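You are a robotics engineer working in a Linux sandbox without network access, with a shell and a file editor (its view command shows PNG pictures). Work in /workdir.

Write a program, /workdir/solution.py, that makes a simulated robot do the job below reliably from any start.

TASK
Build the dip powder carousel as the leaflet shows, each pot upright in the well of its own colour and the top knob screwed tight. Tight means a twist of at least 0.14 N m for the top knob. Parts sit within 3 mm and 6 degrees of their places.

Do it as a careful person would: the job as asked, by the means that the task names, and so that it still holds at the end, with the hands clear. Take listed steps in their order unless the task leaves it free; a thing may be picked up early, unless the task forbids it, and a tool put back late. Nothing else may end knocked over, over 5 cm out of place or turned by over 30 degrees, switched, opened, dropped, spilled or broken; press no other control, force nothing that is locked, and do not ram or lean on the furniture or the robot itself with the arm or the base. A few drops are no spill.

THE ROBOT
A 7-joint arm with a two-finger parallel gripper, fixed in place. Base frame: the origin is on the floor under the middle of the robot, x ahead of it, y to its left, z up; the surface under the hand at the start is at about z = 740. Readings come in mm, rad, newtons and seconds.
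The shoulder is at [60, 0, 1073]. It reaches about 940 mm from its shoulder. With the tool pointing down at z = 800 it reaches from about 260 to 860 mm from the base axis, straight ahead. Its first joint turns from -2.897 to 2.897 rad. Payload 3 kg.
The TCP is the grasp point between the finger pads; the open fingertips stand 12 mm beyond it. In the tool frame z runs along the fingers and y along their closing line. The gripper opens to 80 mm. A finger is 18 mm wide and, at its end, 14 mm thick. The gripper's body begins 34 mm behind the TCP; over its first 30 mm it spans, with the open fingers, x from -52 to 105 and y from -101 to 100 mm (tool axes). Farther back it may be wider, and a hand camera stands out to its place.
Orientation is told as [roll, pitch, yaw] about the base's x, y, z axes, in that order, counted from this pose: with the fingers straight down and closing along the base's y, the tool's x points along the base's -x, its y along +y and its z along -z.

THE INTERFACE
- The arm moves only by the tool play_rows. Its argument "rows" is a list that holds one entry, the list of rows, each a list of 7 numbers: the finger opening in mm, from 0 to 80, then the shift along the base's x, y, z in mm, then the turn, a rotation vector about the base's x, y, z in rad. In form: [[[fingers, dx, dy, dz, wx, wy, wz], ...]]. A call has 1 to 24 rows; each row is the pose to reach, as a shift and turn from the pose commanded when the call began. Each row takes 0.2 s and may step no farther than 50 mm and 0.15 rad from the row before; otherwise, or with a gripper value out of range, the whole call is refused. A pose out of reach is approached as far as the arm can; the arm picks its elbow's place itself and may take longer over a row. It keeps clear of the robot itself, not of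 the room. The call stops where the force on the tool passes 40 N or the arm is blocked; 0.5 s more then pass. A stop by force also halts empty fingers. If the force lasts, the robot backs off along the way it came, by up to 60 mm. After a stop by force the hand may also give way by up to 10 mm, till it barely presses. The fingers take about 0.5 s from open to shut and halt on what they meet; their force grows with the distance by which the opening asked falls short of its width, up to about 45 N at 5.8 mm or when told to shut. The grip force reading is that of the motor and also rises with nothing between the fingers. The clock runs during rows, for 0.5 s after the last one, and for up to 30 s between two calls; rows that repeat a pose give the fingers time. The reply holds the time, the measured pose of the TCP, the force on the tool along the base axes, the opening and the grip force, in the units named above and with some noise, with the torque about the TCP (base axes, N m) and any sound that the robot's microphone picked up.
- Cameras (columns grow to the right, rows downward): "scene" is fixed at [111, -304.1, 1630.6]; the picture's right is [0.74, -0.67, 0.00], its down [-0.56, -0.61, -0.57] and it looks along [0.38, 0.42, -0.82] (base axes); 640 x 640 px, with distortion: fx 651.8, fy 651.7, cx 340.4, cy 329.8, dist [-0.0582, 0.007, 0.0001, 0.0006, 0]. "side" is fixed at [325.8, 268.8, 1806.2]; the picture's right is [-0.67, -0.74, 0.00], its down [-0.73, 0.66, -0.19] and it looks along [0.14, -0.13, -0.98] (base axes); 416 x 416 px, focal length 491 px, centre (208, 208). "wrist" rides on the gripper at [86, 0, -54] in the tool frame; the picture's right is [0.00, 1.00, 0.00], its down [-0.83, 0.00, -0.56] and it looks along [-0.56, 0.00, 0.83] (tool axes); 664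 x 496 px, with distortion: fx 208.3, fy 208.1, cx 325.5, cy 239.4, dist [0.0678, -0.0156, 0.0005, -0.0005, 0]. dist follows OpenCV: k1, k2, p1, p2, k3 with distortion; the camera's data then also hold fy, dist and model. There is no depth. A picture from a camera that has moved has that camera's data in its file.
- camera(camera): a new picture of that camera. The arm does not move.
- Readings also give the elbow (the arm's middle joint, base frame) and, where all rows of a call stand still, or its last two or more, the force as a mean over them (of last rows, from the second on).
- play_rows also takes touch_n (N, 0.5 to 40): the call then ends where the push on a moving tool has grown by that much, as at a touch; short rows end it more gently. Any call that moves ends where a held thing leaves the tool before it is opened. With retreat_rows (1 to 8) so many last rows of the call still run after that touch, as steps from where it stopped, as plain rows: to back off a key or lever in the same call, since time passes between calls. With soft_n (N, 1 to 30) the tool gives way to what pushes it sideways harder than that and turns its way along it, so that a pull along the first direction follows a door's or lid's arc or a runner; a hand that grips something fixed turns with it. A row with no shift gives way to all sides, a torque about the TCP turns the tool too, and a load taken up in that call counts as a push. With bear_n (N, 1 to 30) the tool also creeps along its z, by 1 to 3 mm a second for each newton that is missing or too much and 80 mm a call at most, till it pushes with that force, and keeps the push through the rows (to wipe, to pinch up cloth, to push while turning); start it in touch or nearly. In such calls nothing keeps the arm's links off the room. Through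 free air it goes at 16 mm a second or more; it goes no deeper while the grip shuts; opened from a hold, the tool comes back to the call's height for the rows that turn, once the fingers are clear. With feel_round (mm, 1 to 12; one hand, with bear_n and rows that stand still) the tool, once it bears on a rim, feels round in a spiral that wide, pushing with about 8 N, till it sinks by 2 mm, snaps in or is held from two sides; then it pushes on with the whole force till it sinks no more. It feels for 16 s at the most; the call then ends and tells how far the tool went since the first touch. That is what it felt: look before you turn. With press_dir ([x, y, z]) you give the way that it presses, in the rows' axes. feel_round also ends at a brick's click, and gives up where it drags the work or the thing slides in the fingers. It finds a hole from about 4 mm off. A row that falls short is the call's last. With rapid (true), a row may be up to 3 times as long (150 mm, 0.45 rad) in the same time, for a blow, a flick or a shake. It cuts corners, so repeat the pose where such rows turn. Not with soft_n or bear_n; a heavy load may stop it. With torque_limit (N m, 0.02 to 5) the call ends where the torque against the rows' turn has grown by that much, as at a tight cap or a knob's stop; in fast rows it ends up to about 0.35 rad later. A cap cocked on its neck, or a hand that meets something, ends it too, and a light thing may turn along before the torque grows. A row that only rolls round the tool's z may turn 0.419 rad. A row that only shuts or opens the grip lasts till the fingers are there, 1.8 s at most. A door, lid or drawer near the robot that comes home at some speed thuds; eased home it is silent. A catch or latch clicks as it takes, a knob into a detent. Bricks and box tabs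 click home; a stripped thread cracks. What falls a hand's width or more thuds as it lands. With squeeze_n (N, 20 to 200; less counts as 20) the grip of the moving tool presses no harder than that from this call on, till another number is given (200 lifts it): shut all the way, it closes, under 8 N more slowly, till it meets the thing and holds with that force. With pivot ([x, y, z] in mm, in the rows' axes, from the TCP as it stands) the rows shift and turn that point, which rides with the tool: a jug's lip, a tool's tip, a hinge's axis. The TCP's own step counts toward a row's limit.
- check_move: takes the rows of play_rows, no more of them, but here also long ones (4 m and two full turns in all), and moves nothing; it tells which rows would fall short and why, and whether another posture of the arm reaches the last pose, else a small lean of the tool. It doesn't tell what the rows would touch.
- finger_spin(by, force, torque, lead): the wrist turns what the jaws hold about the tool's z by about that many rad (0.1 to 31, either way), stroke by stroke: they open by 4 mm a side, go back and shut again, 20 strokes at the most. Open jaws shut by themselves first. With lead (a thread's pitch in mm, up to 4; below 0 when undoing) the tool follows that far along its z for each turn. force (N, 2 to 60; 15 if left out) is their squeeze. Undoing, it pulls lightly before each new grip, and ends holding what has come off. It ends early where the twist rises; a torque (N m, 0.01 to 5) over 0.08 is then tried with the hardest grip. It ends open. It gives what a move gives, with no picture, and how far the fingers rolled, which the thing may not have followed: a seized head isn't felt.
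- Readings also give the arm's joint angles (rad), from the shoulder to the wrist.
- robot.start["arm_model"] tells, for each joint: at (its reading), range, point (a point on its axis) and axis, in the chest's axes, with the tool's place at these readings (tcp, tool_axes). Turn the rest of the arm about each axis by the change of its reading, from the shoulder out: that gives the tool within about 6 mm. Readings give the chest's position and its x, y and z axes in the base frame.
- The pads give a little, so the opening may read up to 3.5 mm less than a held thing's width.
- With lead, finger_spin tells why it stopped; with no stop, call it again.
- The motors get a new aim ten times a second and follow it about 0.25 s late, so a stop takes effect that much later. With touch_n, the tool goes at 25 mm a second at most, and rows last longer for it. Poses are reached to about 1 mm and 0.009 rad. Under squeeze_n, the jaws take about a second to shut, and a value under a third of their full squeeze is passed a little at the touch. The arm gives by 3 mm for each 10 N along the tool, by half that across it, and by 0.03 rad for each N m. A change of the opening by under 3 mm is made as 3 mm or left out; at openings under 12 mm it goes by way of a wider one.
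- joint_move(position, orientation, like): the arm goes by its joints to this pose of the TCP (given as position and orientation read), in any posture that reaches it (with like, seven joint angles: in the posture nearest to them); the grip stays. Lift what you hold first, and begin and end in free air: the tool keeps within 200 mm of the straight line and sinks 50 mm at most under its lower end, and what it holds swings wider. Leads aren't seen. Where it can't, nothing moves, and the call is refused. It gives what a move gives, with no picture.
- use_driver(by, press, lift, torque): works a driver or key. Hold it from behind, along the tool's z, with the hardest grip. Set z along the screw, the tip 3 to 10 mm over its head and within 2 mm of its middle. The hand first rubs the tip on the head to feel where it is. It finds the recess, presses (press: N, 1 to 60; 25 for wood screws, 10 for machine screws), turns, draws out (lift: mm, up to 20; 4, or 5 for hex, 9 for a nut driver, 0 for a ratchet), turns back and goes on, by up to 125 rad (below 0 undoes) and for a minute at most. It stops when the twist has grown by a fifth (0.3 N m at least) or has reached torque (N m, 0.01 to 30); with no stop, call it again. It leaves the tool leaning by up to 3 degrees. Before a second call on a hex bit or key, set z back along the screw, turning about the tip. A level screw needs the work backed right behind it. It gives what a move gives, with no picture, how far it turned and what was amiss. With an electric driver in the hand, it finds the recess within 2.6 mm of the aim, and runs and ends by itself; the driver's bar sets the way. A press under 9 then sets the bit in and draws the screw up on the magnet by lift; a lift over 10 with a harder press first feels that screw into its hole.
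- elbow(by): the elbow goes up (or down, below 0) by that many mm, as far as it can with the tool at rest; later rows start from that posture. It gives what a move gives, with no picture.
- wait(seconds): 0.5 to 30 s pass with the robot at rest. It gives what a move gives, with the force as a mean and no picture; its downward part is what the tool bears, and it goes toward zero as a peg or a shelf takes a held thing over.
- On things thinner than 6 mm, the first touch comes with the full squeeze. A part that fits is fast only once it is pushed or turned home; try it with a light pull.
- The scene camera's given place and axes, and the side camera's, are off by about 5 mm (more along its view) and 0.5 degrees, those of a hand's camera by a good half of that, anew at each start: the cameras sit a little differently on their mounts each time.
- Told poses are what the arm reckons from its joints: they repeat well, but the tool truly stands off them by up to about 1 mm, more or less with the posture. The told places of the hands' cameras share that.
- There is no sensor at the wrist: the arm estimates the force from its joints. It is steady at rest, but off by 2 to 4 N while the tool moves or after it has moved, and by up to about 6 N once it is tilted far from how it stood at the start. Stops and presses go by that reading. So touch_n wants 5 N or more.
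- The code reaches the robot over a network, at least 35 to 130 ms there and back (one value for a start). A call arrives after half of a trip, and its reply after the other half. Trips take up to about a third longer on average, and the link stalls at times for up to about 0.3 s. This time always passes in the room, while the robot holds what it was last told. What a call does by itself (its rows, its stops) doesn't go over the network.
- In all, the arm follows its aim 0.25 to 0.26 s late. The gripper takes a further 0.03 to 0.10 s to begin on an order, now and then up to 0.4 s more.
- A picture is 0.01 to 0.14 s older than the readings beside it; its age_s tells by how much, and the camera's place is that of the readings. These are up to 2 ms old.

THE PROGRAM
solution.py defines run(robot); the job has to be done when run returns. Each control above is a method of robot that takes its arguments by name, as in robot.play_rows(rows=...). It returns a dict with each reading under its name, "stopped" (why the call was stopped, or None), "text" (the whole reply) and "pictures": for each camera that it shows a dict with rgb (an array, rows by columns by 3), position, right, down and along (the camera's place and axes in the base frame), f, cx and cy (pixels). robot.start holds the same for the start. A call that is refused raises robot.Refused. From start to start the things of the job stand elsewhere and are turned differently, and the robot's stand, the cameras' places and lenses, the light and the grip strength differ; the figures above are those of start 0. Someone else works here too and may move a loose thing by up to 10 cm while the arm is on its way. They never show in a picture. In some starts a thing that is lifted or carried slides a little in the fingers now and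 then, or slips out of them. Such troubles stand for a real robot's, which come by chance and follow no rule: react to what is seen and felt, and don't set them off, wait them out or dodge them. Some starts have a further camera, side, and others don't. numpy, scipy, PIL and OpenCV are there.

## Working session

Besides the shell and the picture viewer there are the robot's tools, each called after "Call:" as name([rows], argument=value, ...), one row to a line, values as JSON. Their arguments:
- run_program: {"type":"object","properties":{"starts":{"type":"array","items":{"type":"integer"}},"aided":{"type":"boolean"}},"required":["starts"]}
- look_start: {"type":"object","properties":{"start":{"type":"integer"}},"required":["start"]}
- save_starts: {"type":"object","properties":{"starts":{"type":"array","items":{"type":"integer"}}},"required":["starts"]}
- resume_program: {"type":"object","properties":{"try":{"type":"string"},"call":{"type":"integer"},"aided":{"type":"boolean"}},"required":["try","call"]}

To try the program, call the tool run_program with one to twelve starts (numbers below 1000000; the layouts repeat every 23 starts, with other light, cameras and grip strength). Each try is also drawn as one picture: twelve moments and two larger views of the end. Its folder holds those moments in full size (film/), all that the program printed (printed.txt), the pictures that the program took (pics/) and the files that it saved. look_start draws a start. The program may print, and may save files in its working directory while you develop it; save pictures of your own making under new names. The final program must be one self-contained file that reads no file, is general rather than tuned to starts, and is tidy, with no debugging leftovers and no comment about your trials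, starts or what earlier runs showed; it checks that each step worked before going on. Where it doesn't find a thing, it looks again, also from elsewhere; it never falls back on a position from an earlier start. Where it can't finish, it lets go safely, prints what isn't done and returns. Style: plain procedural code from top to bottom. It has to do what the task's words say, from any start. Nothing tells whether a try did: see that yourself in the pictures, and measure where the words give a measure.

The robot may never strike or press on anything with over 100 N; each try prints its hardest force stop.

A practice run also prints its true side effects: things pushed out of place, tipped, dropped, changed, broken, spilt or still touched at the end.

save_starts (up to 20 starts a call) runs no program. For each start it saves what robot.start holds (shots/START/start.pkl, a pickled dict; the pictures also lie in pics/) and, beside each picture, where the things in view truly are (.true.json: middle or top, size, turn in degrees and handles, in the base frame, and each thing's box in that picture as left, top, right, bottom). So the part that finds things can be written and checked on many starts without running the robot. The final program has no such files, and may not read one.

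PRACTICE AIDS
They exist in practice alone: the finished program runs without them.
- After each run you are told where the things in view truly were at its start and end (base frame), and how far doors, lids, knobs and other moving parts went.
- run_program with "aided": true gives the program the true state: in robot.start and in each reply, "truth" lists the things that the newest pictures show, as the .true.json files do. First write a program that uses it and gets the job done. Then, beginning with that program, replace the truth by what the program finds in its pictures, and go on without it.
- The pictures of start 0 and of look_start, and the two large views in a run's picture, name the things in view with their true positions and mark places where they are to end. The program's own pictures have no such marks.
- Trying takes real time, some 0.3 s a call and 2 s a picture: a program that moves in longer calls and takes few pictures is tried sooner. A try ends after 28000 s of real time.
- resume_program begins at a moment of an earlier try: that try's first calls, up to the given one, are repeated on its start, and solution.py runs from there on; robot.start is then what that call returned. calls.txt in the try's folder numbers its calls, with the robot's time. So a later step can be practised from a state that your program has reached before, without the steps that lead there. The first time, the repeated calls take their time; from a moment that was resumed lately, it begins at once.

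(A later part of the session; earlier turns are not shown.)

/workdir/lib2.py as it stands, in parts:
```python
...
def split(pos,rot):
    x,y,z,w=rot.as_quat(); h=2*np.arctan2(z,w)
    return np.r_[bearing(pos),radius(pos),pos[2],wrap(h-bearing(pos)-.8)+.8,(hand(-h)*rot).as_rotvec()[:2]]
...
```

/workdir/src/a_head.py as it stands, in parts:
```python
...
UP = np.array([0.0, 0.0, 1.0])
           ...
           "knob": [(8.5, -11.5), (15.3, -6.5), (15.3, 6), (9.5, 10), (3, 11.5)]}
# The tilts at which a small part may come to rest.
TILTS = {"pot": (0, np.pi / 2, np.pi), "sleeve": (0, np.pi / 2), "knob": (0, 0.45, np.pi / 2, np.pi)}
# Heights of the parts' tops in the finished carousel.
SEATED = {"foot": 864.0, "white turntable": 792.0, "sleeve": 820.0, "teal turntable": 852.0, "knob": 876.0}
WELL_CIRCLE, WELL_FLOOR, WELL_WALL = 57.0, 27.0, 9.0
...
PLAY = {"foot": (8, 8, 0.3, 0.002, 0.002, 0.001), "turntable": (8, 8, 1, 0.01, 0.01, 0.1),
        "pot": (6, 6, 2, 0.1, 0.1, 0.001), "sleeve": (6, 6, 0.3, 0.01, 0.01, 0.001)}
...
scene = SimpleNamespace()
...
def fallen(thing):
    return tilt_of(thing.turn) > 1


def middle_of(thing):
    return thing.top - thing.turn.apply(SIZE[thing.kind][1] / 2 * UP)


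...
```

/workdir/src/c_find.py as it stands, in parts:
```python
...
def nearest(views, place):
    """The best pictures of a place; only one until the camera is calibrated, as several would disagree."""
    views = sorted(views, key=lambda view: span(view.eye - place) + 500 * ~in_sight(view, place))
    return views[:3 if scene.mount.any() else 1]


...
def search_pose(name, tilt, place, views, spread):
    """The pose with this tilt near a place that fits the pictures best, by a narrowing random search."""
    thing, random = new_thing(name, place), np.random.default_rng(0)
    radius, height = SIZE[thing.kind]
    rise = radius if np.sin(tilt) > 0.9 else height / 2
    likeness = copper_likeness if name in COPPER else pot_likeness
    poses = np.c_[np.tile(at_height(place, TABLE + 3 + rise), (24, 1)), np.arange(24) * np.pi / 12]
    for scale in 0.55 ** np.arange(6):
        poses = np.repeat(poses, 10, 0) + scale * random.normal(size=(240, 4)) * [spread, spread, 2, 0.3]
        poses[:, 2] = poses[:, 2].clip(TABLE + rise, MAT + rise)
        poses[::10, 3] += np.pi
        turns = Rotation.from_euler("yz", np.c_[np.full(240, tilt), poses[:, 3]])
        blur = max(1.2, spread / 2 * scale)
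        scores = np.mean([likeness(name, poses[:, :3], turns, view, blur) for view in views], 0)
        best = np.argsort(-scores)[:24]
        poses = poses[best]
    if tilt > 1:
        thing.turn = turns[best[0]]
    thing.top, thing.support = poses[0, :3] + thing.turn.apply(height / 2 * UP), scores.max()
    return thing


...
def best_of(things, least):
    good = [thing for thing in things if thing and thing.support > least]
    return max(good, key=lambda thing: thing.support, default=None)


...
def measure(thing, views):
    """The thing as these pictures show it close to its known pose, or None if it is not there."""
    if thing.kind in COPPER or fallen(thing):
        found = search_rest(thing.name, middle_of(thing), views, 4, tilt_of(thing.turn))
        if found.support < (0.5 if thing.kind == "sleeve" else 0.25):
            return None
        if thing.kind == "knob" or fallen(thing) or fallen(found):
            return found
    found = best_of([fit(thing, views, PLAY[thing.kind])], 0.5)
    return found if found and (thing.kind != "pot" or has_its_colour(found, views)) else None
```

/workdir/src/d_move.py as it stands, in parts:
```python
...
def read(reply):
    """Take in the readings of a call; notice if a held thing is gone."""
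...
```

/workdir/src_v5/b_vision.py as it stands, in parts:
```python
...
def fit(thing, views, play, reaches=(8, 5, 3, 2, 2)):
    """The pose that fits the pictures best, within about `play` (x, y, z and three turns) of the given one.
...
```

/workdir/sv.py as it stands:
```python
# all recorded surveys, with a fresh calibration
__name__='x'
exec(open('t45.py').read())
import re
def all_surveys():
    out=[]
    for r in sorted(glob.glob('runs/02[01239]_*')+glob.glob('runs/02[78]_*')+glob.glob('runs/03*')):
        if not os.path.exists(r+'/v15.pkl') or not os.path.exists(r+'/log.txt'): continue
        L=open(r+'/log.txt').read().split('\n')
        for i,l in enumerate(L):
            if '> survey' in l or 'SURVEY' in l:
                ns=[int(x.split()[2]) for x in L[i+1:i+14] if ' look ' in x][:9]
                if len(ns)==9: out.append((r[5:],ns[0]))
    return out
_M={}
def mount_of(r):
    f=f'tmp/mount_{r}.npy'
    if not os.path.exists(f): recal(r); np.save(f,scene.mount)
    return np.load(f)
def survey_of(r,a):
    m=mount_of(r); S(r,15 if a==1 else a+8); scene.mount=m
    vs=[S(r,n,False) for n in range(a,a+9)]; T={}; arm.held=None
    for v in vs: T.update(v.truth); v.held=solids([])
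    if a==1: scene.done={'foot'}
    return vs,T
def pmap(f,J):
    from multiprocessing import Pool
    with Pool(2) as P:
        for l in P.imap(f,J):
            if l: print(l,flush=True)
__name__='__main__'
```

```bash
cd /workdir && export OMP_NUM_THREADS=1 && sed -i 's/    if tilt > 1:\n        thing.turn/XX/' src/c_find.py && python - <<'E'
p='src/c_find.py'; s=open(p).read()
s=s.replace("    if tilt > 1:\n        thing.turn = turns[best[0]]","    if tilt > 1 or tilt and name == \"sleeve\":\n        thing.turn = turns[best[0]]"); open(p,'w').write(s)
E
cat > t64.py <<'E'
exec(open('sv.py').read())
J=[('040_start64',[15,16]),('040_start64',[17,18]),('040_start64',[19,20]),('040_start64',None),('040_start41',None)]
for r in sorted(glob.glob('runs/03[57]_*')):
    L=open(r+'/log.txt').read().split('\n')
    for i,l in enumerate(L):
        if '> fit_sleeve' in l:
            ns=[]
            for x in L[i+1:i+8]:
                if ' look ' in x: ns.append(int(x.split()[2]))
                if 'grip twist' in x or '##' in x: break
            if len(ns)==2: J.append((r[5:],ns[:2]))
def job(j):
    r,ns=j; out=f'{r:13}'
    if ns is None:
        S(r,15); t=scene.things['sleeve']; vs=nearest([S(r,n,False) for n in range(1,10)],t.top); sets=[vs]
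    else:
        vs=[S(r,n) for n in ns[::-1]][::-1]; t=scene.things['sleeve']; sets=[vs[:1],vs[1:],vs]
    if fallen(t): return
    for vv in sets:
        u,l=[search_pose('sleeve',k,middle_of(t),vv,4) for k in (0,0.31)]
        a=l.turn.apply(UP)
        out+=f" | up {u.support:.2f} d {l.support-u.support:+.2f}"
        if r.startswith('040'): out+=f" dir {np.degrees(np.arctan2(a[1],a[0])):.0f} {middle_of(l).round(1)}"
    return out
pmap(job,J)
E
python t64.py
```

```text
040_start64   | up 0.66 d +0.11 dir 39 [325.4 625.3 757.1] | up 0.82 d -0.00 dir 50 [325.2 625.6 757. ] | up 0.71 d +0.07 dir 49 [325.8 625.8 756.2]
040_start64   | up 0.67 d +0.17 dir 58 [326.  624.2 758.9] | up 0.52 d +0.22 dir 22 [326.2 622.  758.6] | up 0.57 d +0.20 dir 38 [325.6 624.3 757.2]
040_start64   | up 0.63 d +0.14 dir 45 [325.7 625.8 756.4] | up 0.77 d +0.04 dir 44 [324.4 625.3 757.2] | up 0.65 d +0.13 dir 45 [325.9 626.1 756.2]
040_start64   | up 0.76 d +0.07 dir 36 [326.  624.5 757.4]
040_start41   | up 0.80 d +0.05 dir 7 [327.4 624.3 755. ]
035_start230  | up 0.83 d -0.09 | up 0.83 d +0.01 | up 0.82 d -0.08
035_start231  | up 0.88 d +0.02 | up 0.84 d -0.09 | up 0.84 d -0.09
035_start232  | up 0.82 d -0.03 | up 0.87 d +0.02 | up 0.86 d -0.05
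035_start233  | up 0.86 d -0.14 | up 0.84 d -0.03 | up 0.83 d -0.11
035_start234  | up 0.86 d +0.05 | up 0.88 d -0.09 | up 0.86 d -0.07
035_start235  | up 0.86 d -0.09 | up 0.84 d -0.03 | up 0.85 d -0.05
035_start236  | up 0.87 d -0.03 | up 0.93 d -0.09 | up 0.88 d -0.09
035_start237  | up 0.84 d -0.15 | up 0.87 d +0.01 | up 0.82 d -0.11
035_start242  | up 0.87 d -0.10 | up 0.83 d -0.02 | up 0.85 d -0.08
035_start243  | up 0.86 d -0.06 | up 0.88 d +0.00 | up 0.87 d -0.05
035_start244  | up 0.84 d -0.08 | up 0.87 d +0.02 | up 0.84 d -0.05
035_start245  | up 0.86 d -0.16 | up 0.85 d +0.04 | up 0.85 d -0.09
035_start245  | up 0.86 d -0.15 | up 0.89 d -0.03 | up 0.87 d -0.09
037_start238  | up 0.85 d -0.02 | up 0.81 d -0.02 | up 0.77 d -0.08
037_start239  | up 0.94 d +0.06 | up 0.94 d -0.07 | up 0.94 d -0.10
037_start240  | up 0.79 d -0.09 | up 0.76 d +0.01 | up 0.77 d -0.10
037_start241  | up 0.80 d -0.10 | up 0.83 d -0.02 | up 0.81 d -0.10
037_start253  | up 0.82 d -0.16 | up 0.79 d +0.03 | up 0.77 d -0.06
037_start254  | up 0.85 d +0.03 | up 0.81 d -0.08 | up 0.83 d -0.09
037_start255  | up 0.86 d -0.07 | up 0.87 d +0.03 | up 0.83 d -0.00
037_start259  | up 0.80 d +0.01 | up 0.88 d -0.05 | up 0.83 d -0.06
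037_start265  | up 0.85 d -0.14 | up 0.84 d -0.01 | up 0.85 d -0.09
037_start266  | up 0.84 d -0.17 | up 0.84 d -0.04 | up 0.84 d -0.15
037_start267  | up 0.77 d -0.08 | up 0.78 d +0.06 | up 0.78 d -0.03
037_start268  | up 0.89 d -0.10 | up 0.85 d +0.03 | up 0.87 d -0.04
037_start268  | up 0.88 d -0.18 | up 0.90 d -0.02 | up 0.88 d -0.14
```

```bash
cd /workdir && python - <<'E'
p='src/c_find.py'; s=open(p).read()
s=s.replace('''    if tilt > 1 or tilt and name == "sleeve":
        thing.turn = turns[best[0]]''','''    if tilt > 1 or tilt == SLEEVE_ASLANT:
        thing.turn = turns[best[0]]''')
s=s.replace('''            return found
    found = best_of([fit(thing, views, PLAY[thing.kind])], 0.5)''','''            return found
        if len(views) > 1:
            aslant = search_pose(thing.name, SLEEVE_ASLANT, middle_of(thing), views, 4)
            if aslant.support > found.support + 0.035:
                return aslant
    found = best_of([fit(thing, views, PLAY[thing.kind])], 0.5)''')
open(p,'w').write(s)
p='src/a_head.py'; s=open(p).read()
s=s.replace('''# The tilts at which a small part may come to rest.
''','''# The tilts at which a small part may come to rest, and that of the sleeve when it stands on the mat's edge.
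''').replace('''"knob": (0, 0.45, np.pi / 2, np.pi)}
''','''"knob": (0, 0.45, np.pi / 2, np.pi)}
SLEEVE_ASLANT = 0.31
''')
open(p,'w').write(s)
E
sed -n '/^def measure/,$p' src/c_find.py; awk 'length>120' src/*.py; sh mk.sh; python -c "import solution"
```

```text
def measure(thing, views):
    """The thing as these pictures show it close to its known pose, or None if it is not there."""
    if thing.kind in COPPER or fallen(thing):
        found = search_rest(thing.name, middle_of(thing), views, 4, tilt_of(thing.turn))
        if found.support < (0.5 if thing.kind == "sleeve" else 0.25):
            return None
        if thing.kind == "knob" or fallen(thing) or fallen(found):
            return found
        if len(views) > 1:
            aslant = search_pose(thing.name, SLEEVE_ASLANT, middle_of(thing), views, 4)
            if aslant.support > found.support + 0.035:
                return aslant
    found = best_of([fit(thing, views, PLAY[thing.kind])], 0.5)
    return found if found and (thing.kind != "pot" or has_its_colour(found, views)) else None
```

Call:
run_program(starts=[87,110,39,40,42,43,44,45])

```text
start 87: the program ran to its end; ended at 1122 s after 557 calls; force stops 0; side effects: none; picture: runs/041_start87/film.png
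truly, at the start (base frame, mm): carousel foot middle [439.0, 380.0, 802.0], turned 157.0 degrees; red powder pot middle [240.0, 487.0, 763.0], turned -45.0 degrees; orange powder pot middle [221.0, 336.0, 763.0], turned -153.0 degrees; yellow powder pot middle [264.0, 648.0, 763.0], turned -20.0 degrees; green powder pot middle [139.0, 512.0, 763.0], turned 137.0 degrees; blue powder pot middle [343.0, 489.0, 763.0], turned 47.0 degrees; purple powder pot middle [196.0, 443.0, 763.0], turned -45.0 degrees; white turntable middle [490.0, 145.0, 756.0], turned -42.0 degrees; white powder pot middle [241.0, 398.0, 763.0], turned -45.0 degrees; pink powder pot middle [284.0, 531.0, 763.0], turned -45.0 degrees; beige powder pot middle [165.0, 373.0, 763.0], turned 157.0 degrees; brown powder pot middle [285.0, 442.0, 763.0], turned -45.0 degrees; grey powder pot middle [188.0, 620.0, 757.0], turned -50.0 degrees; black powder pot middle [194.0, 532.0, 763.0], turned -45.0 degrees; teal turntable middle [629.0, 269.0, 756.0], turned -45.0 degrees; spacer sleeve middle [325.0, 625.0, 757.0], turned -67.0 degrees
truly, at the end (base frame, mm): carousel foot middle [438.0, 380.0, 802.0], turned 157.0 degrees; red powder pot middle [382.0, 366.0, 782.0], turned -121.0 degrees; orange powder pot middle [423.0, 324.0, 782.0], turned 69.0 degrees; yellow powder pot middle [478.0, 338.0, 782.0], turned 33.0 degrees; green powder pot middle [494.0, 394.0, 782.0], turned -98.0 degrees; blue powder pot middle [454.0, 435.0, 782.0], turned -148.0 degrees; purple powder pot middle [399.0, 421.0, 782.0], turned 87.0 degrees; white turntable middle [438.0, 380.0, 776.0], turned -46.0 degrees; white powder pot middle [383.0, 366.0, 842.0], turned -97.0 degrees; pink powder pot middle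 [423.0, 325.0, 842.0], turned -46.0 degrees; beige powder pot middle [479.0, 339.0, 842.0], turned -151.0 degrees; brown powder pot middle [494.0, 394.0, 842.0], turned 120.0 degrees; grey powder pot middle [455.0, 435.0, 842.0], turned 117.0 degrees; black powder pot middle [400.0, 421.0, 842.0], turned -164.0 degrees; teal turntable middle [439.0, 380.0, 836.0], turned -45.0 degrees; spacer sleeve middle [439.0, 380.0, 806.0], turned -52.0 degrees
1122 v81 The carousel is built.

start 110: the program ran to its end; ended at 1166 s after 586 calls; force stops 0; side effects: none; picture: runs/041_start110/film.png
truly, at the start (base frame, mm): carousel foot middle [439.0, 380.0, 802.0], turned 157.0 degrees; red powder pot middle [240.0, 487.0, 763.0], turned -45.0 degrees; orange powder pot middle [221.0, 336.0, 763.0], turned -153.0 degrees; yellow powder pot middle [264.0, 648.0, 763.0], turned -20.0 degrees; green powder pot middle [139.0, 512.0, 763.0], turned 137.0 degrees; blue powder pot middle [343.0, 489.0, 763.0], turned 47.0 degrees; purple powder pot middle [196.0, 443.0, 763.0], turned -45.0 degrees; white turntable middle [490.0, 145.0, 756.0], turned -42.0 degrees; white powder pot middle [241.0, 398.0, 763.0], turned -45.0 degrees; pink powder pot middle [284.0, 531.0, 763.0], turned -45.0 degrees; beige powder pot middle [165.0, 373.0, 763.0], turned 157.0 degrees; brown powder pot middle [285.0, 442.0, 763.0], turned -45.0 degrees; grey powder pot middle [188.0, 620.0, 757.0], turned -50.0 degrees; black powder pot middle [194.0, 532.0, 763.0], turned -45.0 degrees; teal turntable middle [629.0, 269.0, 756.0], turned -45.0 degrees; spacer sleeve middle [325.0, 625.0, 757.0], turned -67.0 degrees
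truly, at the end (base frame, mm): carousel foot middle [439.0, 380.0, 802.0], turned 157.0 degrees; red powder pot middle [384.0, 365.0, 782.0], turned -122.0 degrees; orange powder pot middle [425.0, 325.0, 782.0], turned 74.0 degrees; yellow powder pot middle [479.0, 339.0, 782.0], turned 34.0 degrees; green powder pot middle [494.0, 395.0, 782.0], turned -97.0 degrees; blue powder pot middle [453.0, 435.0, 782.0], turned -146.0 degrees; purple powder pot middle [398.0, 419.0, 782.0], turned 89.0 degrees; white turntable middle [439.0, 380.0, 776.0], turned -44.0 degrees; white powder pot middle [382.0, 366.0, 842.0], turned -95.0 degrees; pink powder pot middle [422.0, 325.0, 842.0], turned -45.0 degrees; beige powder pot middle [478.0, 339.0, 842.0], turned -150.0 degrees; brown powder pot middle [493.0, 394.0, 842.0], turned 18.0 degrees; grey powder pot middle [454.0, 435.0, 842.0], turned 114.0 degrees; black powder pot middle [399.0, 421.0, 842.0], turned -165.0 degrees; teal turntable middle [438.0, 380.0, 836.0], turned -46.0 degrees; spacer sleeve middle [438.0, 380.0, 806.0], turned -66.0 degrees
675 v62 brown pot: it is not where it was
683 v64 brown pot: it does not sit in its well
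1166 v94 The carousel is built.

start 39: the program ran to its end; ended at 1129 s after 563 calls; force stops 0; side effects: none; picture: runs/041_start39/film.png
truly, at the start (base frame, mm): carousel foot middle [314.0, 467.0, 802.0], turned -54.0 degrees; red powder pot middle [134.0, 593.0, 763.0], turned -45.0 degrees; orange powder pot middle [113.0, 444.0, 763.0], turned 58.0 degrees; yellow powder pot middle [113.0, 798.0, 757.0], turned 40.0 degrees; green powder pot middle [22.0, 599.0, 763.0], turned 63.0 degrees; blue powder pot middle [223.0, 592.0, 763.0], turned -45.0 degrees; purple powder pot middle [76.0, 571.0, 763.0], turned -48.0 degrees; white turntable middle [373.0, 242.0, 756.0], turned -32.0 degrees; white powder pot middle [135.0, 504.0, 763.0], turned -45.0 degrees; pink powder pot middle [177.0, 637.0, 763.0], turned -45.0 degrees; beige powder pot middle [46.0, 506.0, 763.0], turned -45.0 degrees; brown powder pot middle [179.0, 548.0, 763.0], turned -45.0 degrees; grey powder pot middle [18.0, 721.0, 757.0], turned 145.0 degrees; black powder pot middle [88.0, 639.0, 763.0], turned -45.0 degrees; teal turntable middle [503.0, 392.0, 756.0], turned -45.0 degrees; spacer sleeve middle [204.0, 783.0, 754.0], turned 80.0 degrees
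truly, at the end (base frame, mm): carousel foot middle [314.0, 467.0, 802.0], turned -54.0 degrees; red powder pot middle [264.0, 437.0, 782.0], turned -106.0 degrees; orange powder pot middle [315.0, 410.0, 782.0], turned -61.0 degrees; yellow powder pot middle [363.0, 439.0, 782.0], turned 97.0 degrees; green powder pot middle [362.0, 496.0, 782.0], turned 173.0 degrees; blue powder pot middle [312.0, 523.0, 782.0], turned 129.0 degrees; purple powder pot middle [264.0, 494.0, 782.0], turned -92.0 degrees; white turntable middle [313.0, 466.0, 776.0], turned -28.0 degrees; white powder pot middle [264.0, 438.0, 842.0], turned -56.0 degrees; pink powder pot middle [314.0, 410.0, 842.0], turned -42.0 degrees; beige powder pot middle [363.0, 439.0, 842.0], turned 8.0 degrees; brown powder pot middle [363.0, 495.0, 842.0], turned 149.0 degrees; grey powder pot middle [314.0, 524.0, 842.0], turned -47.0 degrees; black powder pot middle [265.0, 495.0, 842.0], turned -161.0 degrees; teal turntable middle [314.0, 467.0, 836.0], turned -29.0 degrees; spacer sleeve middle [314.0, 467.0, 806.0], turned 114.0 degrees
1129 v81 The carousel is built.

start 40: the program ran to its end; ended at 1156 s after 586 calls; force stops 1, the hardest at 40 N; side effects: none; picture: runs/041_start40/film.png
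truly, at the start (base frame, mm): carousel foot middle [429.0, 379.0, 802.0], turned -54.0 degrees; red powder pot middle [240.0, 487.0, 763.0], turned -45.0 degrees; orange powder pot middle [197.0, 354.0, 763.0], turned -45.0 degrees; yellow powder pot middle [161.0, 631.0, 757.0], turned -134.0 degrees; green powder pot middle [140.0, 482.0, 763.0], turned 101.0 degrees; blue powder pot middle [344.0, 473.0, 763.0], turned 44.0 degrees; purple powder pot middle [196.0, 443.0, 763.0], turned -45.0 degrees; white turntable middle [487.0, 131.0, 756.0], turned -44.0 degrees; white powder pot middle [241.0, 398.0, 763.0], turned -45.0 degrees; pink powder pot middle [284.0, 531.0, 763.0], turned -45.0 degrees; beige powder pot middle [152.0, 400.0, 763.0], turned -45.0 degrees; brown powder pot middle [285.0, 442.0, 763.0], turned -45.0 degrees; grey powder pot middle [40.0, 496.0, 757.0], turned 146.0 degrees; black powder pot middle [124.0, 575.0, 757.0], turned -168.0 degrees; teal turntable middle [631.0, 260.0, 756.0], turned -38.0 degrees; spacer sleeve middle [373.0, 626.0, 754.0], turned -20.0 degrees
truly, at the end (base frame, mm): carousel foot middle [429.0, 379.0, 802.0], turned -54.0 degrees; red powder pot middle [375.0, 362.0, 782.0], turned -119.0 degrees; orange powder pot middle [417.0, 323.0, 782.0], turned -158.0 degrees; yellow powder pot middle [471.0, 340.0, 782.0], turned -88.0 degrees; green powder pot middle [484.0, 395.0, 782.0], turned -104.0 degrees; blue powder pot middle [442.0, 434.0, 782.0], turned -70.0 degrees; purple powder pot middle [388.0, 417.0, 782.0], turned 90.0 degrees; white turntable middle [429.0, 379.0, 776.0], turned -43.0 degrees; white powder pot middle [374.0, 362.0, 842.0], turned -74.0 degrees; pink powder pot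 middle [416.0, 324.0, 842.0], turned -42.0 degrees; beige powder pot middle [471.0, 340.0, 842.0], turned 7.0 degrees; brown powder pot middle [483.0, 396.0, 842.0], turned 130.0 degrees; grey powder pot middle [440.0, 435.0, 842.0], turned -59.0 degrees; black powder pot middle [386.0, 418.0, 842.0], turned 63.0 degrees; teal turntable middle [429.0, 379.0, 836.0], turned -43.0 degrees; spacer sleeve middle [429.0, 379.0, 806.0], turned -27.0 degrees
488 v45 sleeve: it is not where it was
494 v46 sleeve: it is not on the post
1156 v93 The carousel is built.

start 42: the program crashed; ended at 0 s after 0 calls; force stops 0; side effects: none; picture: runs/041_start42/film.png
truly, at the start (base frame, mm): carousel foot middle [341.0, 479.0, 802.0], turned -39.0 degrees; red powder pot middle [134.0, 593.0, 763.0], turned -45.0 degrees; orange powder pot middle [127.0, 427.0, 760.0], turned 52.0 degrees; yellow powder pot middle [75.0, 754.0, 757.0], turned 116.0 degrees; green powder pot middle [-74.0, 607.0, 757.0], turned -118.0 degrees; blue powder pot middle [240.0, 572.0, 763.0], turned 19.0 degrees; purple powder pot middle [90.0, 549.0, 763.0], turned -45.0 degrees; white turntable middle [376.0, 263.0, 756.0], turned -46.0 degrees; white powder pot middle [135.0, 504.0, 763.0], turned -45.0 degrees; pink powder pot middle [177.0, 637.0, 763.0], turned -45.0 degrees; beige powder pot middle [46.0, 506.0, 763.0], turned -45.0 degrees; brown powder pot middle [179.0, 548.0, 763.0], turned -45.0 degrees; grey powder pot middle [-13.0, 654.0, 757.0], turned -24.0 degrees; black powder pot middle [22.0, 716.0, 757.0], turned -130.0 degrees; teal turntable middle [523.0, 375.0, 756.0], turned -45.0 degrees; spacer sleeve middle [174.0, 734.0, 760.0],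 turned -17.0 degrees
truly, at the end (base frame, mm): carousel foot middle [341.0, 479.0, 802.0], turned -39.0 degrees; red powder pot middle [134.0, 593.0, 763.0], turned -45.0 degrees; orange powder pot middle [127.0, 427.0, 760.0], turned 52.0 degrees; yellow powder pot middle [75.0, 754.0, 757.0], turned 116.0 degrees; green powder pot middle [-74.0, 607.0, 757.0], turned -118.0 degrees; blue powder pot middle [240.0, 572.0, 763.0], turned 19.0 degrees; purple powder pot middle [90.0, 549.0, 763.0], turned -45.0 degrees; white turntable middle [376.0, 263.0, 756.0], turned -46.0 degrees; white powder pot middle [135.0, 504.0, 763.0], turned -45.0 degrees; pink powder pot middle [177.0, 637.0, 763.0], turned -45.0 degrees; beige powder pot middle [46.0, 506.0, 763.0], turned -45.0 degrees; brown powder pot middle [179.0, 548.0, 763.0], turned -45.0 degrees; grey powder pot middle [-13.0, 654.0, 757.0], turned -24.0 degrees; black powder pot middle [22.0, 716.0, 757.0], turned -130.0 degrees; teal turntable middle [523.0, 375.0, 756.0], turned -45.0 degrees; spacer sleeve middle [174.0, 734.0, 760.0], turned -17.0 degrees
Traceback (most recent call last):
  File "solution.py", line 1503, in run
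    begin(robot)
    ~~~~~^^^^^^^
  File "solution.py", line 1483, in begin
    read(robot.start)
    ~~~~^^^^^^^^^^^^^
  File "solution.py", line 1544, in read
    if abs(q[0])>2.6 or abs(q[4])>1.2 or q[5]<-0.1 or q[6]>1.95 or q[6]<-3.5: _L('JOINTS',r['position'],q.round(2).tolist())
                                                                              ~~^^^^^^^^^^^^^^^^^^^^^^^^^^^^^^^^^^^^^^^^^^^^
  File "solution.py", line 1524, in _L
    def _L(*a): builtins.print(f"{arm.reading['clock']:.0f}",*a,file=_log,flush=True)
                                  ^^^^^^^^^^^
AttributeError: 'types.SimpleNamespace' object has no attribute 'reading'

start 43: the program ran to its end; ended at 1123 s after 566 calls; force stops 0; side effects: none; picture: runs/041_start43/film.png
truly, at the start (base frame, mm): carousel foot middle [462.0, 417.0, 802.0], turned -49.0 degrees; red powder pot middle [275.0, 523.0, 763.0], turned -45.0 degrees; orange powder pot middle [233.0, 390.0, 763.0], turned -45.0 degrees; yellow powder pot middle [194.0, 687.0, 757.0], turned -169.0 degrees; green powder pot middle [101.0, 560.0, 757.0], turned 23.0 degrees; blue powder pot middle [364.0, 521.0, 763.0], turned -45.0 degrees; purple powder pot middle [231.0, 479.0, 763.0], turned -45.0 degrees; white turntable middle [537.0, 172.0, 756.0], turned -43.0 degrees; white powder pot middle [276.0, 433.0, 763.0], turned -45.0 degrees; pink powder pot middle [319.0, 566.0, 763.0], turned -45.0 degrees; beige powder pot middle [187.0, 435.0, 763.0], turned -45.0 degrees; brown powder pot middle [320.0, 477.0, 763.0], turned -45.0 degrees; grey powder pot middle [186.0, 524.0, 763.0], turned -45.0 degrees; black powder pot middle [199.0, 599.0, 761.0], turned 114.0 degrees; teal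 turntable middle [665.0, 304.0, 756.0], turned -45.0 degrees; spacer sleeve middle [355.0, 704.0, 754.0], turned 136.0 degrees
truly, at the end (base frame, mm): carousel foot middle [462.0, 417.0, 802.0], turned -49.0 degrees; red powder pot middle [408.0, 402.0, 782.0], turned -117.0 degrees; orange powder pot middle [449.0, 362.0, 782.0], turned -163.0 degrees; yellow powder pot middle [503.0, 377.0, 782.0], turned -92.0 degrees; green powder pot middle [518.0, 432.0, 782.0], turned 124.0 degrees; blue powder pot middle [477.0, 472.0, 782.0], turned 109.0 degrees; purple powder pot middle [423.0, 457.0, 782.0], turned -179.0 degrees; white turntable middle [463.0, 417.0, 776.0], turned -44.0 degrees; white powder pot middle [408.0, 402.0, 842.0], turned -83.0 degrees; pink powder pot middle [449.0, 362.0, 842.0], turned -43.0 degrees; beige powder pot middle [504.0, 377.0, 842.0], turned 11.0 degrees; brown powder pot middle [518.0, 433.0, 842.0], turned 130.0 degrees; grey powder pot middle [477.0, 473.0, 842.0], turned 127.0 degrees; black powder pot middle [422.0, 457.0, 842.0], turned -10.0 degrees; teal turntable middle [463.0, 417.0, 836.0], turned -44.0 degrees; spacer sleeve middle [463.0, 417.0, 806.0], turned 179.0 degrees
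1123 v81 The carousel is built.

start 44: the program ran to its end; ended at 1314 s after 677 calls; force stops 1, the hardest at 40 N; side effects: none; picture: runs/041_start44/film.png
truly, at the start (base frame, mm): carousel foot middle [431.0, 373.0, 802.0], turned -52.0 degrees; red powder pot middle [240.0, 487.0, 763.0], turned -45.0 degrees; orange powder pot middle [219.0, 334.0, 763.0], turned 65.0 degrees; yellow powder pot middle [248.0, 654.0, 760.0], turned 5.0 degrees; green powder pot middle [56.0, 509.0, 757.0], turned -62.0 degrees; blue powder pot middle [329.0, 486.0, 763.0], turned -45.0 degrees; purple powder pot middle [196.0, 443.0, 763.0], turned -45.0 degrees; white turntable middle [477.0, 145.0, 756.0], turned -45.0 degrees; white powder pot middle [241.0, 398.0, 763.0], turned -45.0 degrees; pink powder pot middle [284.0, 531.0, 763.0], turned -45.0 degrees; beige powder pot middle [152.0, 400.0, 763.0], turned -45.0 degrees; brown powder pot middle [285.0, 442.0, 763.0], turned -45.0 degrees; grey powder pot middle [174.0, 624.0, 757.0], turned 8.0 degrees; black powder pot middle [115.0, 577.0, 757.0], turned -161.0 degrees; teal turntable middle [607.0, 290.0, 756.0], turned -139.0 degrees; spacer sleeve middle [320.0, 665.0, 754.0], turned 141.0 degrees
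truly, at the end (base frame, mm): carousel foot middle [431.0, 373.0, 802.0], turned -52.0 degrees; red powder pot middle [376.0, 358.0, 782.0], turned -120.0 degrees; orange powder pot middle [416.0, 318.0, 782.0], turned -73.0 degrees; yellow powder pot middle [472.0, 332.0, 782.0], turned 58.0 degrees; green powder pot middle [487.0, 387.0, 782.0], turned 72.0 degrees; blue powder pot middle [447.0, 428.0, 782.0], turned 108.0 degrees; purple powder pot middle [392.0, 414.0, 782.0], turned 88.0 degrees; white turntable middle [432.0, 373.0, 776.0], turned -45.0 degrees; white powder pot middle [375.0, 357.0, 842.0], turned -85.0 degrees; pink powder pot middle [417.0, 317.0, 842.0], turned -34.0 degrees; beige powder pot middle [471.0, 332.0, 842.0], turned 6.0 degrees; brown powder pot middle [486.0, 388.0, 842.0], turned 129.0 degrees; grey powder pot middle [445.0, 427.0, 842.0], turned 113.0 degrees; black powder pot middle [391.0, 412.0, 842.0], turned 70.0 degrees; teal turntable middle [431.0, 373.0, 836.0], turned -44.0 degrees; spacer sleeve middle [431.0, 373.0, 806.0], turned 150.0 degrees
118 v16 white turntable: it slipped out of the fingers
121 v17 white turntable: it is not on its seat
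602 v61 teal turntable: it slipped out of the fingers
606 v62 teal turntable: it is not on its seat
769 v82 grey pot: it slipped out of the fingers
777 v84 grey pot: it does not sit in its well
1314 v118 The carousel is built.

start 45: the program crashed; ended at 0 s after 0 calls; force stops 0; side effects: none; picture: runs/041_start45/film.png
truly, at the start (base frame, mm): carousel foot middle [450.0, 473.0, 802.0], turned -153.0 degrees; red powder pot middle [275.0, 593.0, 763.0], turned -45.0 degrees; orange powder pot middle [233.0, 460.0, 763.0], turned -45.0 degrees; yellow powder pot middle [216.0, 755.0, 757.0], turned -162.0 degrees; green powder pot middle [261.0, 675.0, 763.0], turned 10.0 degrees; blue powder pot middle [364.0, 592.0, 763.0], turned -45.0 degrees; purple powder pot middle [231.0, 549.0, 763.0], turned -45.0 degrees; white turntable middle [511.0, 262.0, 756.0], turned -44.0 degrees; white powder pot middle [276.0, 504.0, 763.0], turned -45.0 degrees; pink powder pot middle [319.0, 637.0, 763.0], turned -45.0 degrees; beige powder pot middle [187.0, 506.0, 763.0], turned -45.0 degrees; brown powder pot middle [320.0, 548.0, 763.0], turned -45.0 degrees; grey powder pot middle [141.0, 668.0, 757.0], turned 138.0 degrees; black powder pot middle [191.0, 626.0, 763.0], turned 14.0 degrees; teal turntable middle [640.0, 395.0, 756.0], turned -45.0 degrees; spacer sleeve middle [400.0, 651.0, 760.0], turned 175.0 degrees
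truly, at the end (base frame, mm): carousel foot middle [450.0, 473.0, 802.0], turned -153.0 degrees; red powder pot middle [275.0, 593.0, 763.0], turned -45.0 degrees; orange powder pot middle [233.0, 460.0, 763.0], turned -45.0 degrees; yellow powder pot middle [216.0, 755.0, 757.0], turned -162.0 degrees; green powder pot middle [261.0, 675.0, 763.0], turned 10.0 degrees; blue powder pot middle [364.0, 592.0, 763.0], turned -45.0 degrees; purple powder pot middle [231.0, 549.0, 763.0], turned -45.0 degrees; white turntable middle [511.0, 262.0, 756.0], turned -44.0 degrees; white powder pot middle [276.0, 504.0, 763.0], turned -45.0 degrees; pink powder pot middle [319.0, 637.0, 763.0], turned -45.0 degrees; beige powder pot middle [187.0, 506.0, 763.0], turned -45.0 degrees; brown powder pot middle [320.0, 548.0, 763.0], turned -45.0 degrees; grey powder pot middle [141.0, 668.0, 757.0], turned 138.0 degrees; black powder pot middle [191.0, 626.0, 763.0], turned 14.0 degrees; teal turntable middle [640.0, 395.0, 756.0], turned -45.0 degrees; spacer sleeve middle [400.0, 651.0, 760.0], turned 175.0 degrees
Traceback (most recent call last):
  File "solution.py", line 1503, in run
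    begin(robot)
    ~~~~~^^^^^^^
  File "solution.py", line 1483, in begin
    read(robot.start)
    ~~~~^^^^^^^^^^^^^
  File "solution.py", line 1544, in read
    if abs(q[0])>2.6 or abs(q[4])>1.2 or q[5]<-0.1 or q[6]>1.95 or q[6]<-3.5: _L('JOINTS',r['position'],q.round(2).tolist())
                                                                              ~~^^^^^^^^^^^^^^^^^^^^^^^^^^^^^^^^^^^^^^^^^^^^
  File "solution.py", line 1524, in _L
    def _L(*a): builtins.print(f"{arm.reading['clock']:.0f}",*a,file=_log,flush=True)
                                  ^^^^^^^^^^^
AttributeError: 'types.SimpleNamespace' object has no attribute 'reading'
```

```bash
cd /workdir; ls; grep -n "passed its limit" runs/041_start40/log.txt runs/041_start44/log.txt | cut -c1-400; cat dev.py
```

```text
cop.py
dev.py
dev_collect.py
exp_drop.py
exp_drop2.py
exp_lay.py
fal.py
fallen.py
inj.py
inj2.py
inj3.py
inj4.py
inj5.py
inj6.py
lib0.py
lib1.py
lib2.py
log.txt
mk.sh
newpot.py
off.py
pics
reg.py
reg2.py
runs
shots
solution.py
solution_039.py
src
src_v1
src_v2
src_v3
src_v4
src_v5
start0
sv.py
t1.py
t10.py
t11.py
t12.py
t13.py
t14.py
t15.py
t16.py
t17.py
t18.py
t19.py
t2.py
t20.py
t21.py
t22.py
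t23.py
t24.py
t25.py
t26.py
t27.py
t28.py
t29.py
t3.py
t30.py
t31.py
t32.py
t33.py
t34.py
t35.py
t36.py
t37.py
t38.py
t39.py
t4.py
t40.py
t41.py
t42.py
t43.py
t44.py
t45.py
t46.py
t47.py
t48.py
t49.py
t5.py
t50.py
t51.py
t52.py
t53.py
t54.py
t55.py
t6.py
t60.py
t61.py
t62.py
t63.py
t64.py
t7.py
t8.py
t9.py
tmp
tools.py
vis0.py
runs/041_start40/log.txt:120:573 stop [428.7, 379.5, 830.0] [0.7, -0.2, 1.5] 20.8 31.2 stopped in row 2: the force on the tool passed its limit at  ['the tool went since the first touch: [-0.6, 0.2, -25.2]']
runs/041_start44/log.txt:249:1112 stop [508.5, 176.7, 759.0] [0.0, 1.6, 0.7] 29.1 27.3 stopped in row 14: the force on the tool passed its limit at []


import pickle, sys, builtins
_n=[0]; _T={}; _log=open('log.txt','w')
def _tn(n): return n.replace(' powder','').replace('carousel ','').replace('spacer ','').replace('top ','')
def _L(*a): builtins.print(f"{arm.reading['clock']:.0f}",*a,file=_log,flush=True)
def print(*a): builtins.print(f"{arm.reading['clock']:.0f}",f'v{_n[0]}',*a); _L('##',*a)
np.set_printoptions(precision=1,suppress=True,linewidth=200)
def look():
    r=arm.robot.camera(camera="wrist"); _n[0]+=1
    pickle.dump({**arm.reading,**r,'state':(dict(vars(scene),things={k:_strip(t) for k,t in scene.things.items()}),arm.held and _strip(arm.held))},open(f'v{_n[0]}.pkl','wb'))
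    _T.clear(); _T.update({_tn(t['name']):t for t in r.get('truth',[])})
    s=''
    if arm.held and arm.held.name in _T:
        t=_T[arm.held.name]; h=held_thing(); c=h.top-h.turn.apply(UP)*SIZE[h.kind][1]/2
        s=f"held err {turned(-heading_of(arm.turn)).apply(t['centre']-c)} tilt {t['tilt']}"
    _L('look',_n[0],arm.place,s)
    return make_view(r["pictures"]["wrist"])
def _strip(t):
    t=copy(t); t.matches=None; return t
_read=read
def read(r):
    if r.get('stopped') or 'sound' in r['text'] or 'thud' in r['text']:
        arm.reading=r; _L('stop',r['position'],r['contact_force'],r['gripper_width'],r['grip_force'],str(r['stopped'])[:60],[l for l in r['text'].split('\n') if 'sound' in l or 'went' in l or 'thud' in l])
    q=np.array(r['joint angles'])
    if abs(q[0])>2.6 or abs(q[4])>1.2 or q[5]<-0.1 or q[6]>1.95 or q[6]<-3.5: _L('JOINTS',r['position'],q.round(2).tolist())
    h=arm.held
    try: _read(r)
    finally:
        T={_tn(t['name']):t for t in r.get('truth',[])}
        if h and h.name in T:
            t=T[h.name]; c=arm.place+arm.turn.apply(h.top)-(arm.turn*h.turn).apply(UP)*SIZE[h.kind][1]/2
            e=np.r_[turned(-heading_of(arm.turn)).apply(t['centre']-c),t['tilt']/2]
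            if _E[0]!=h.name or np.abs(e-_E[1]).max()>2: _L('HELD',h.name,arm.place,'err',e[:3],'tilt',t['tilt'],'w',r['gripper_width']); _E[:]=h.name,e
_E=[None,0]
_st=straighten
def straighten():
    q=arm.reading['joint angles']; _st()
    if abs(q[2])>1.1: _L('STRAIGHT',q,arm.reading['joint angles'],arm.place)
def _wrap(f,after=None):
    def g(*a,**k):
        _L('>',f.__name__,*[x for x in a if isinstance(x,(str,float,int))]); o=f(*a,**k)
        if after: after(o,*a)
        return o
    return g
def _cmp(th):
    t=_T.get(th.name)
    if t: _L('  ',th.name,'err',th.top-th.turn.apply(UP)*SIZE[th.kind][1]/2-t['centre'],'tilt',round(np.degrees(tilt_of(th.turn))),t['tilt'],'yaw',round(np.degrees(wrap(heading_of(th.turn)-np.radians(t['yaw']+180))),1) if th.kind=='turntable' else '','sup',round(getattr(th,'support',0),2))
_co=close_on
def close_on(pose):
    _cmp(pose.thing); _L('   grip twist',round(np.degrees(wrap(pose.heading-bearing(arm.place)))),'lean',pose.lean); _co(pose); _L('   width',arm.reading['gripper_width'],arm.reading['grip_force'])
move_carousel=(lambda f:lambda p:(p and _cmp(p),f(p))[1])(move_carousel)
for _f in 'survey calibrate fit_turntable fit_pot fit_sleeve fit_knob set_aside feel_for_hole spin_turntable release carry let_go'.split(): globals()[_f]=_wrap(globals()[_f])
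check_knob=(lambda f:lambda n:(f(n),_L('post_top',scene.post_top)))(check_knob)
```

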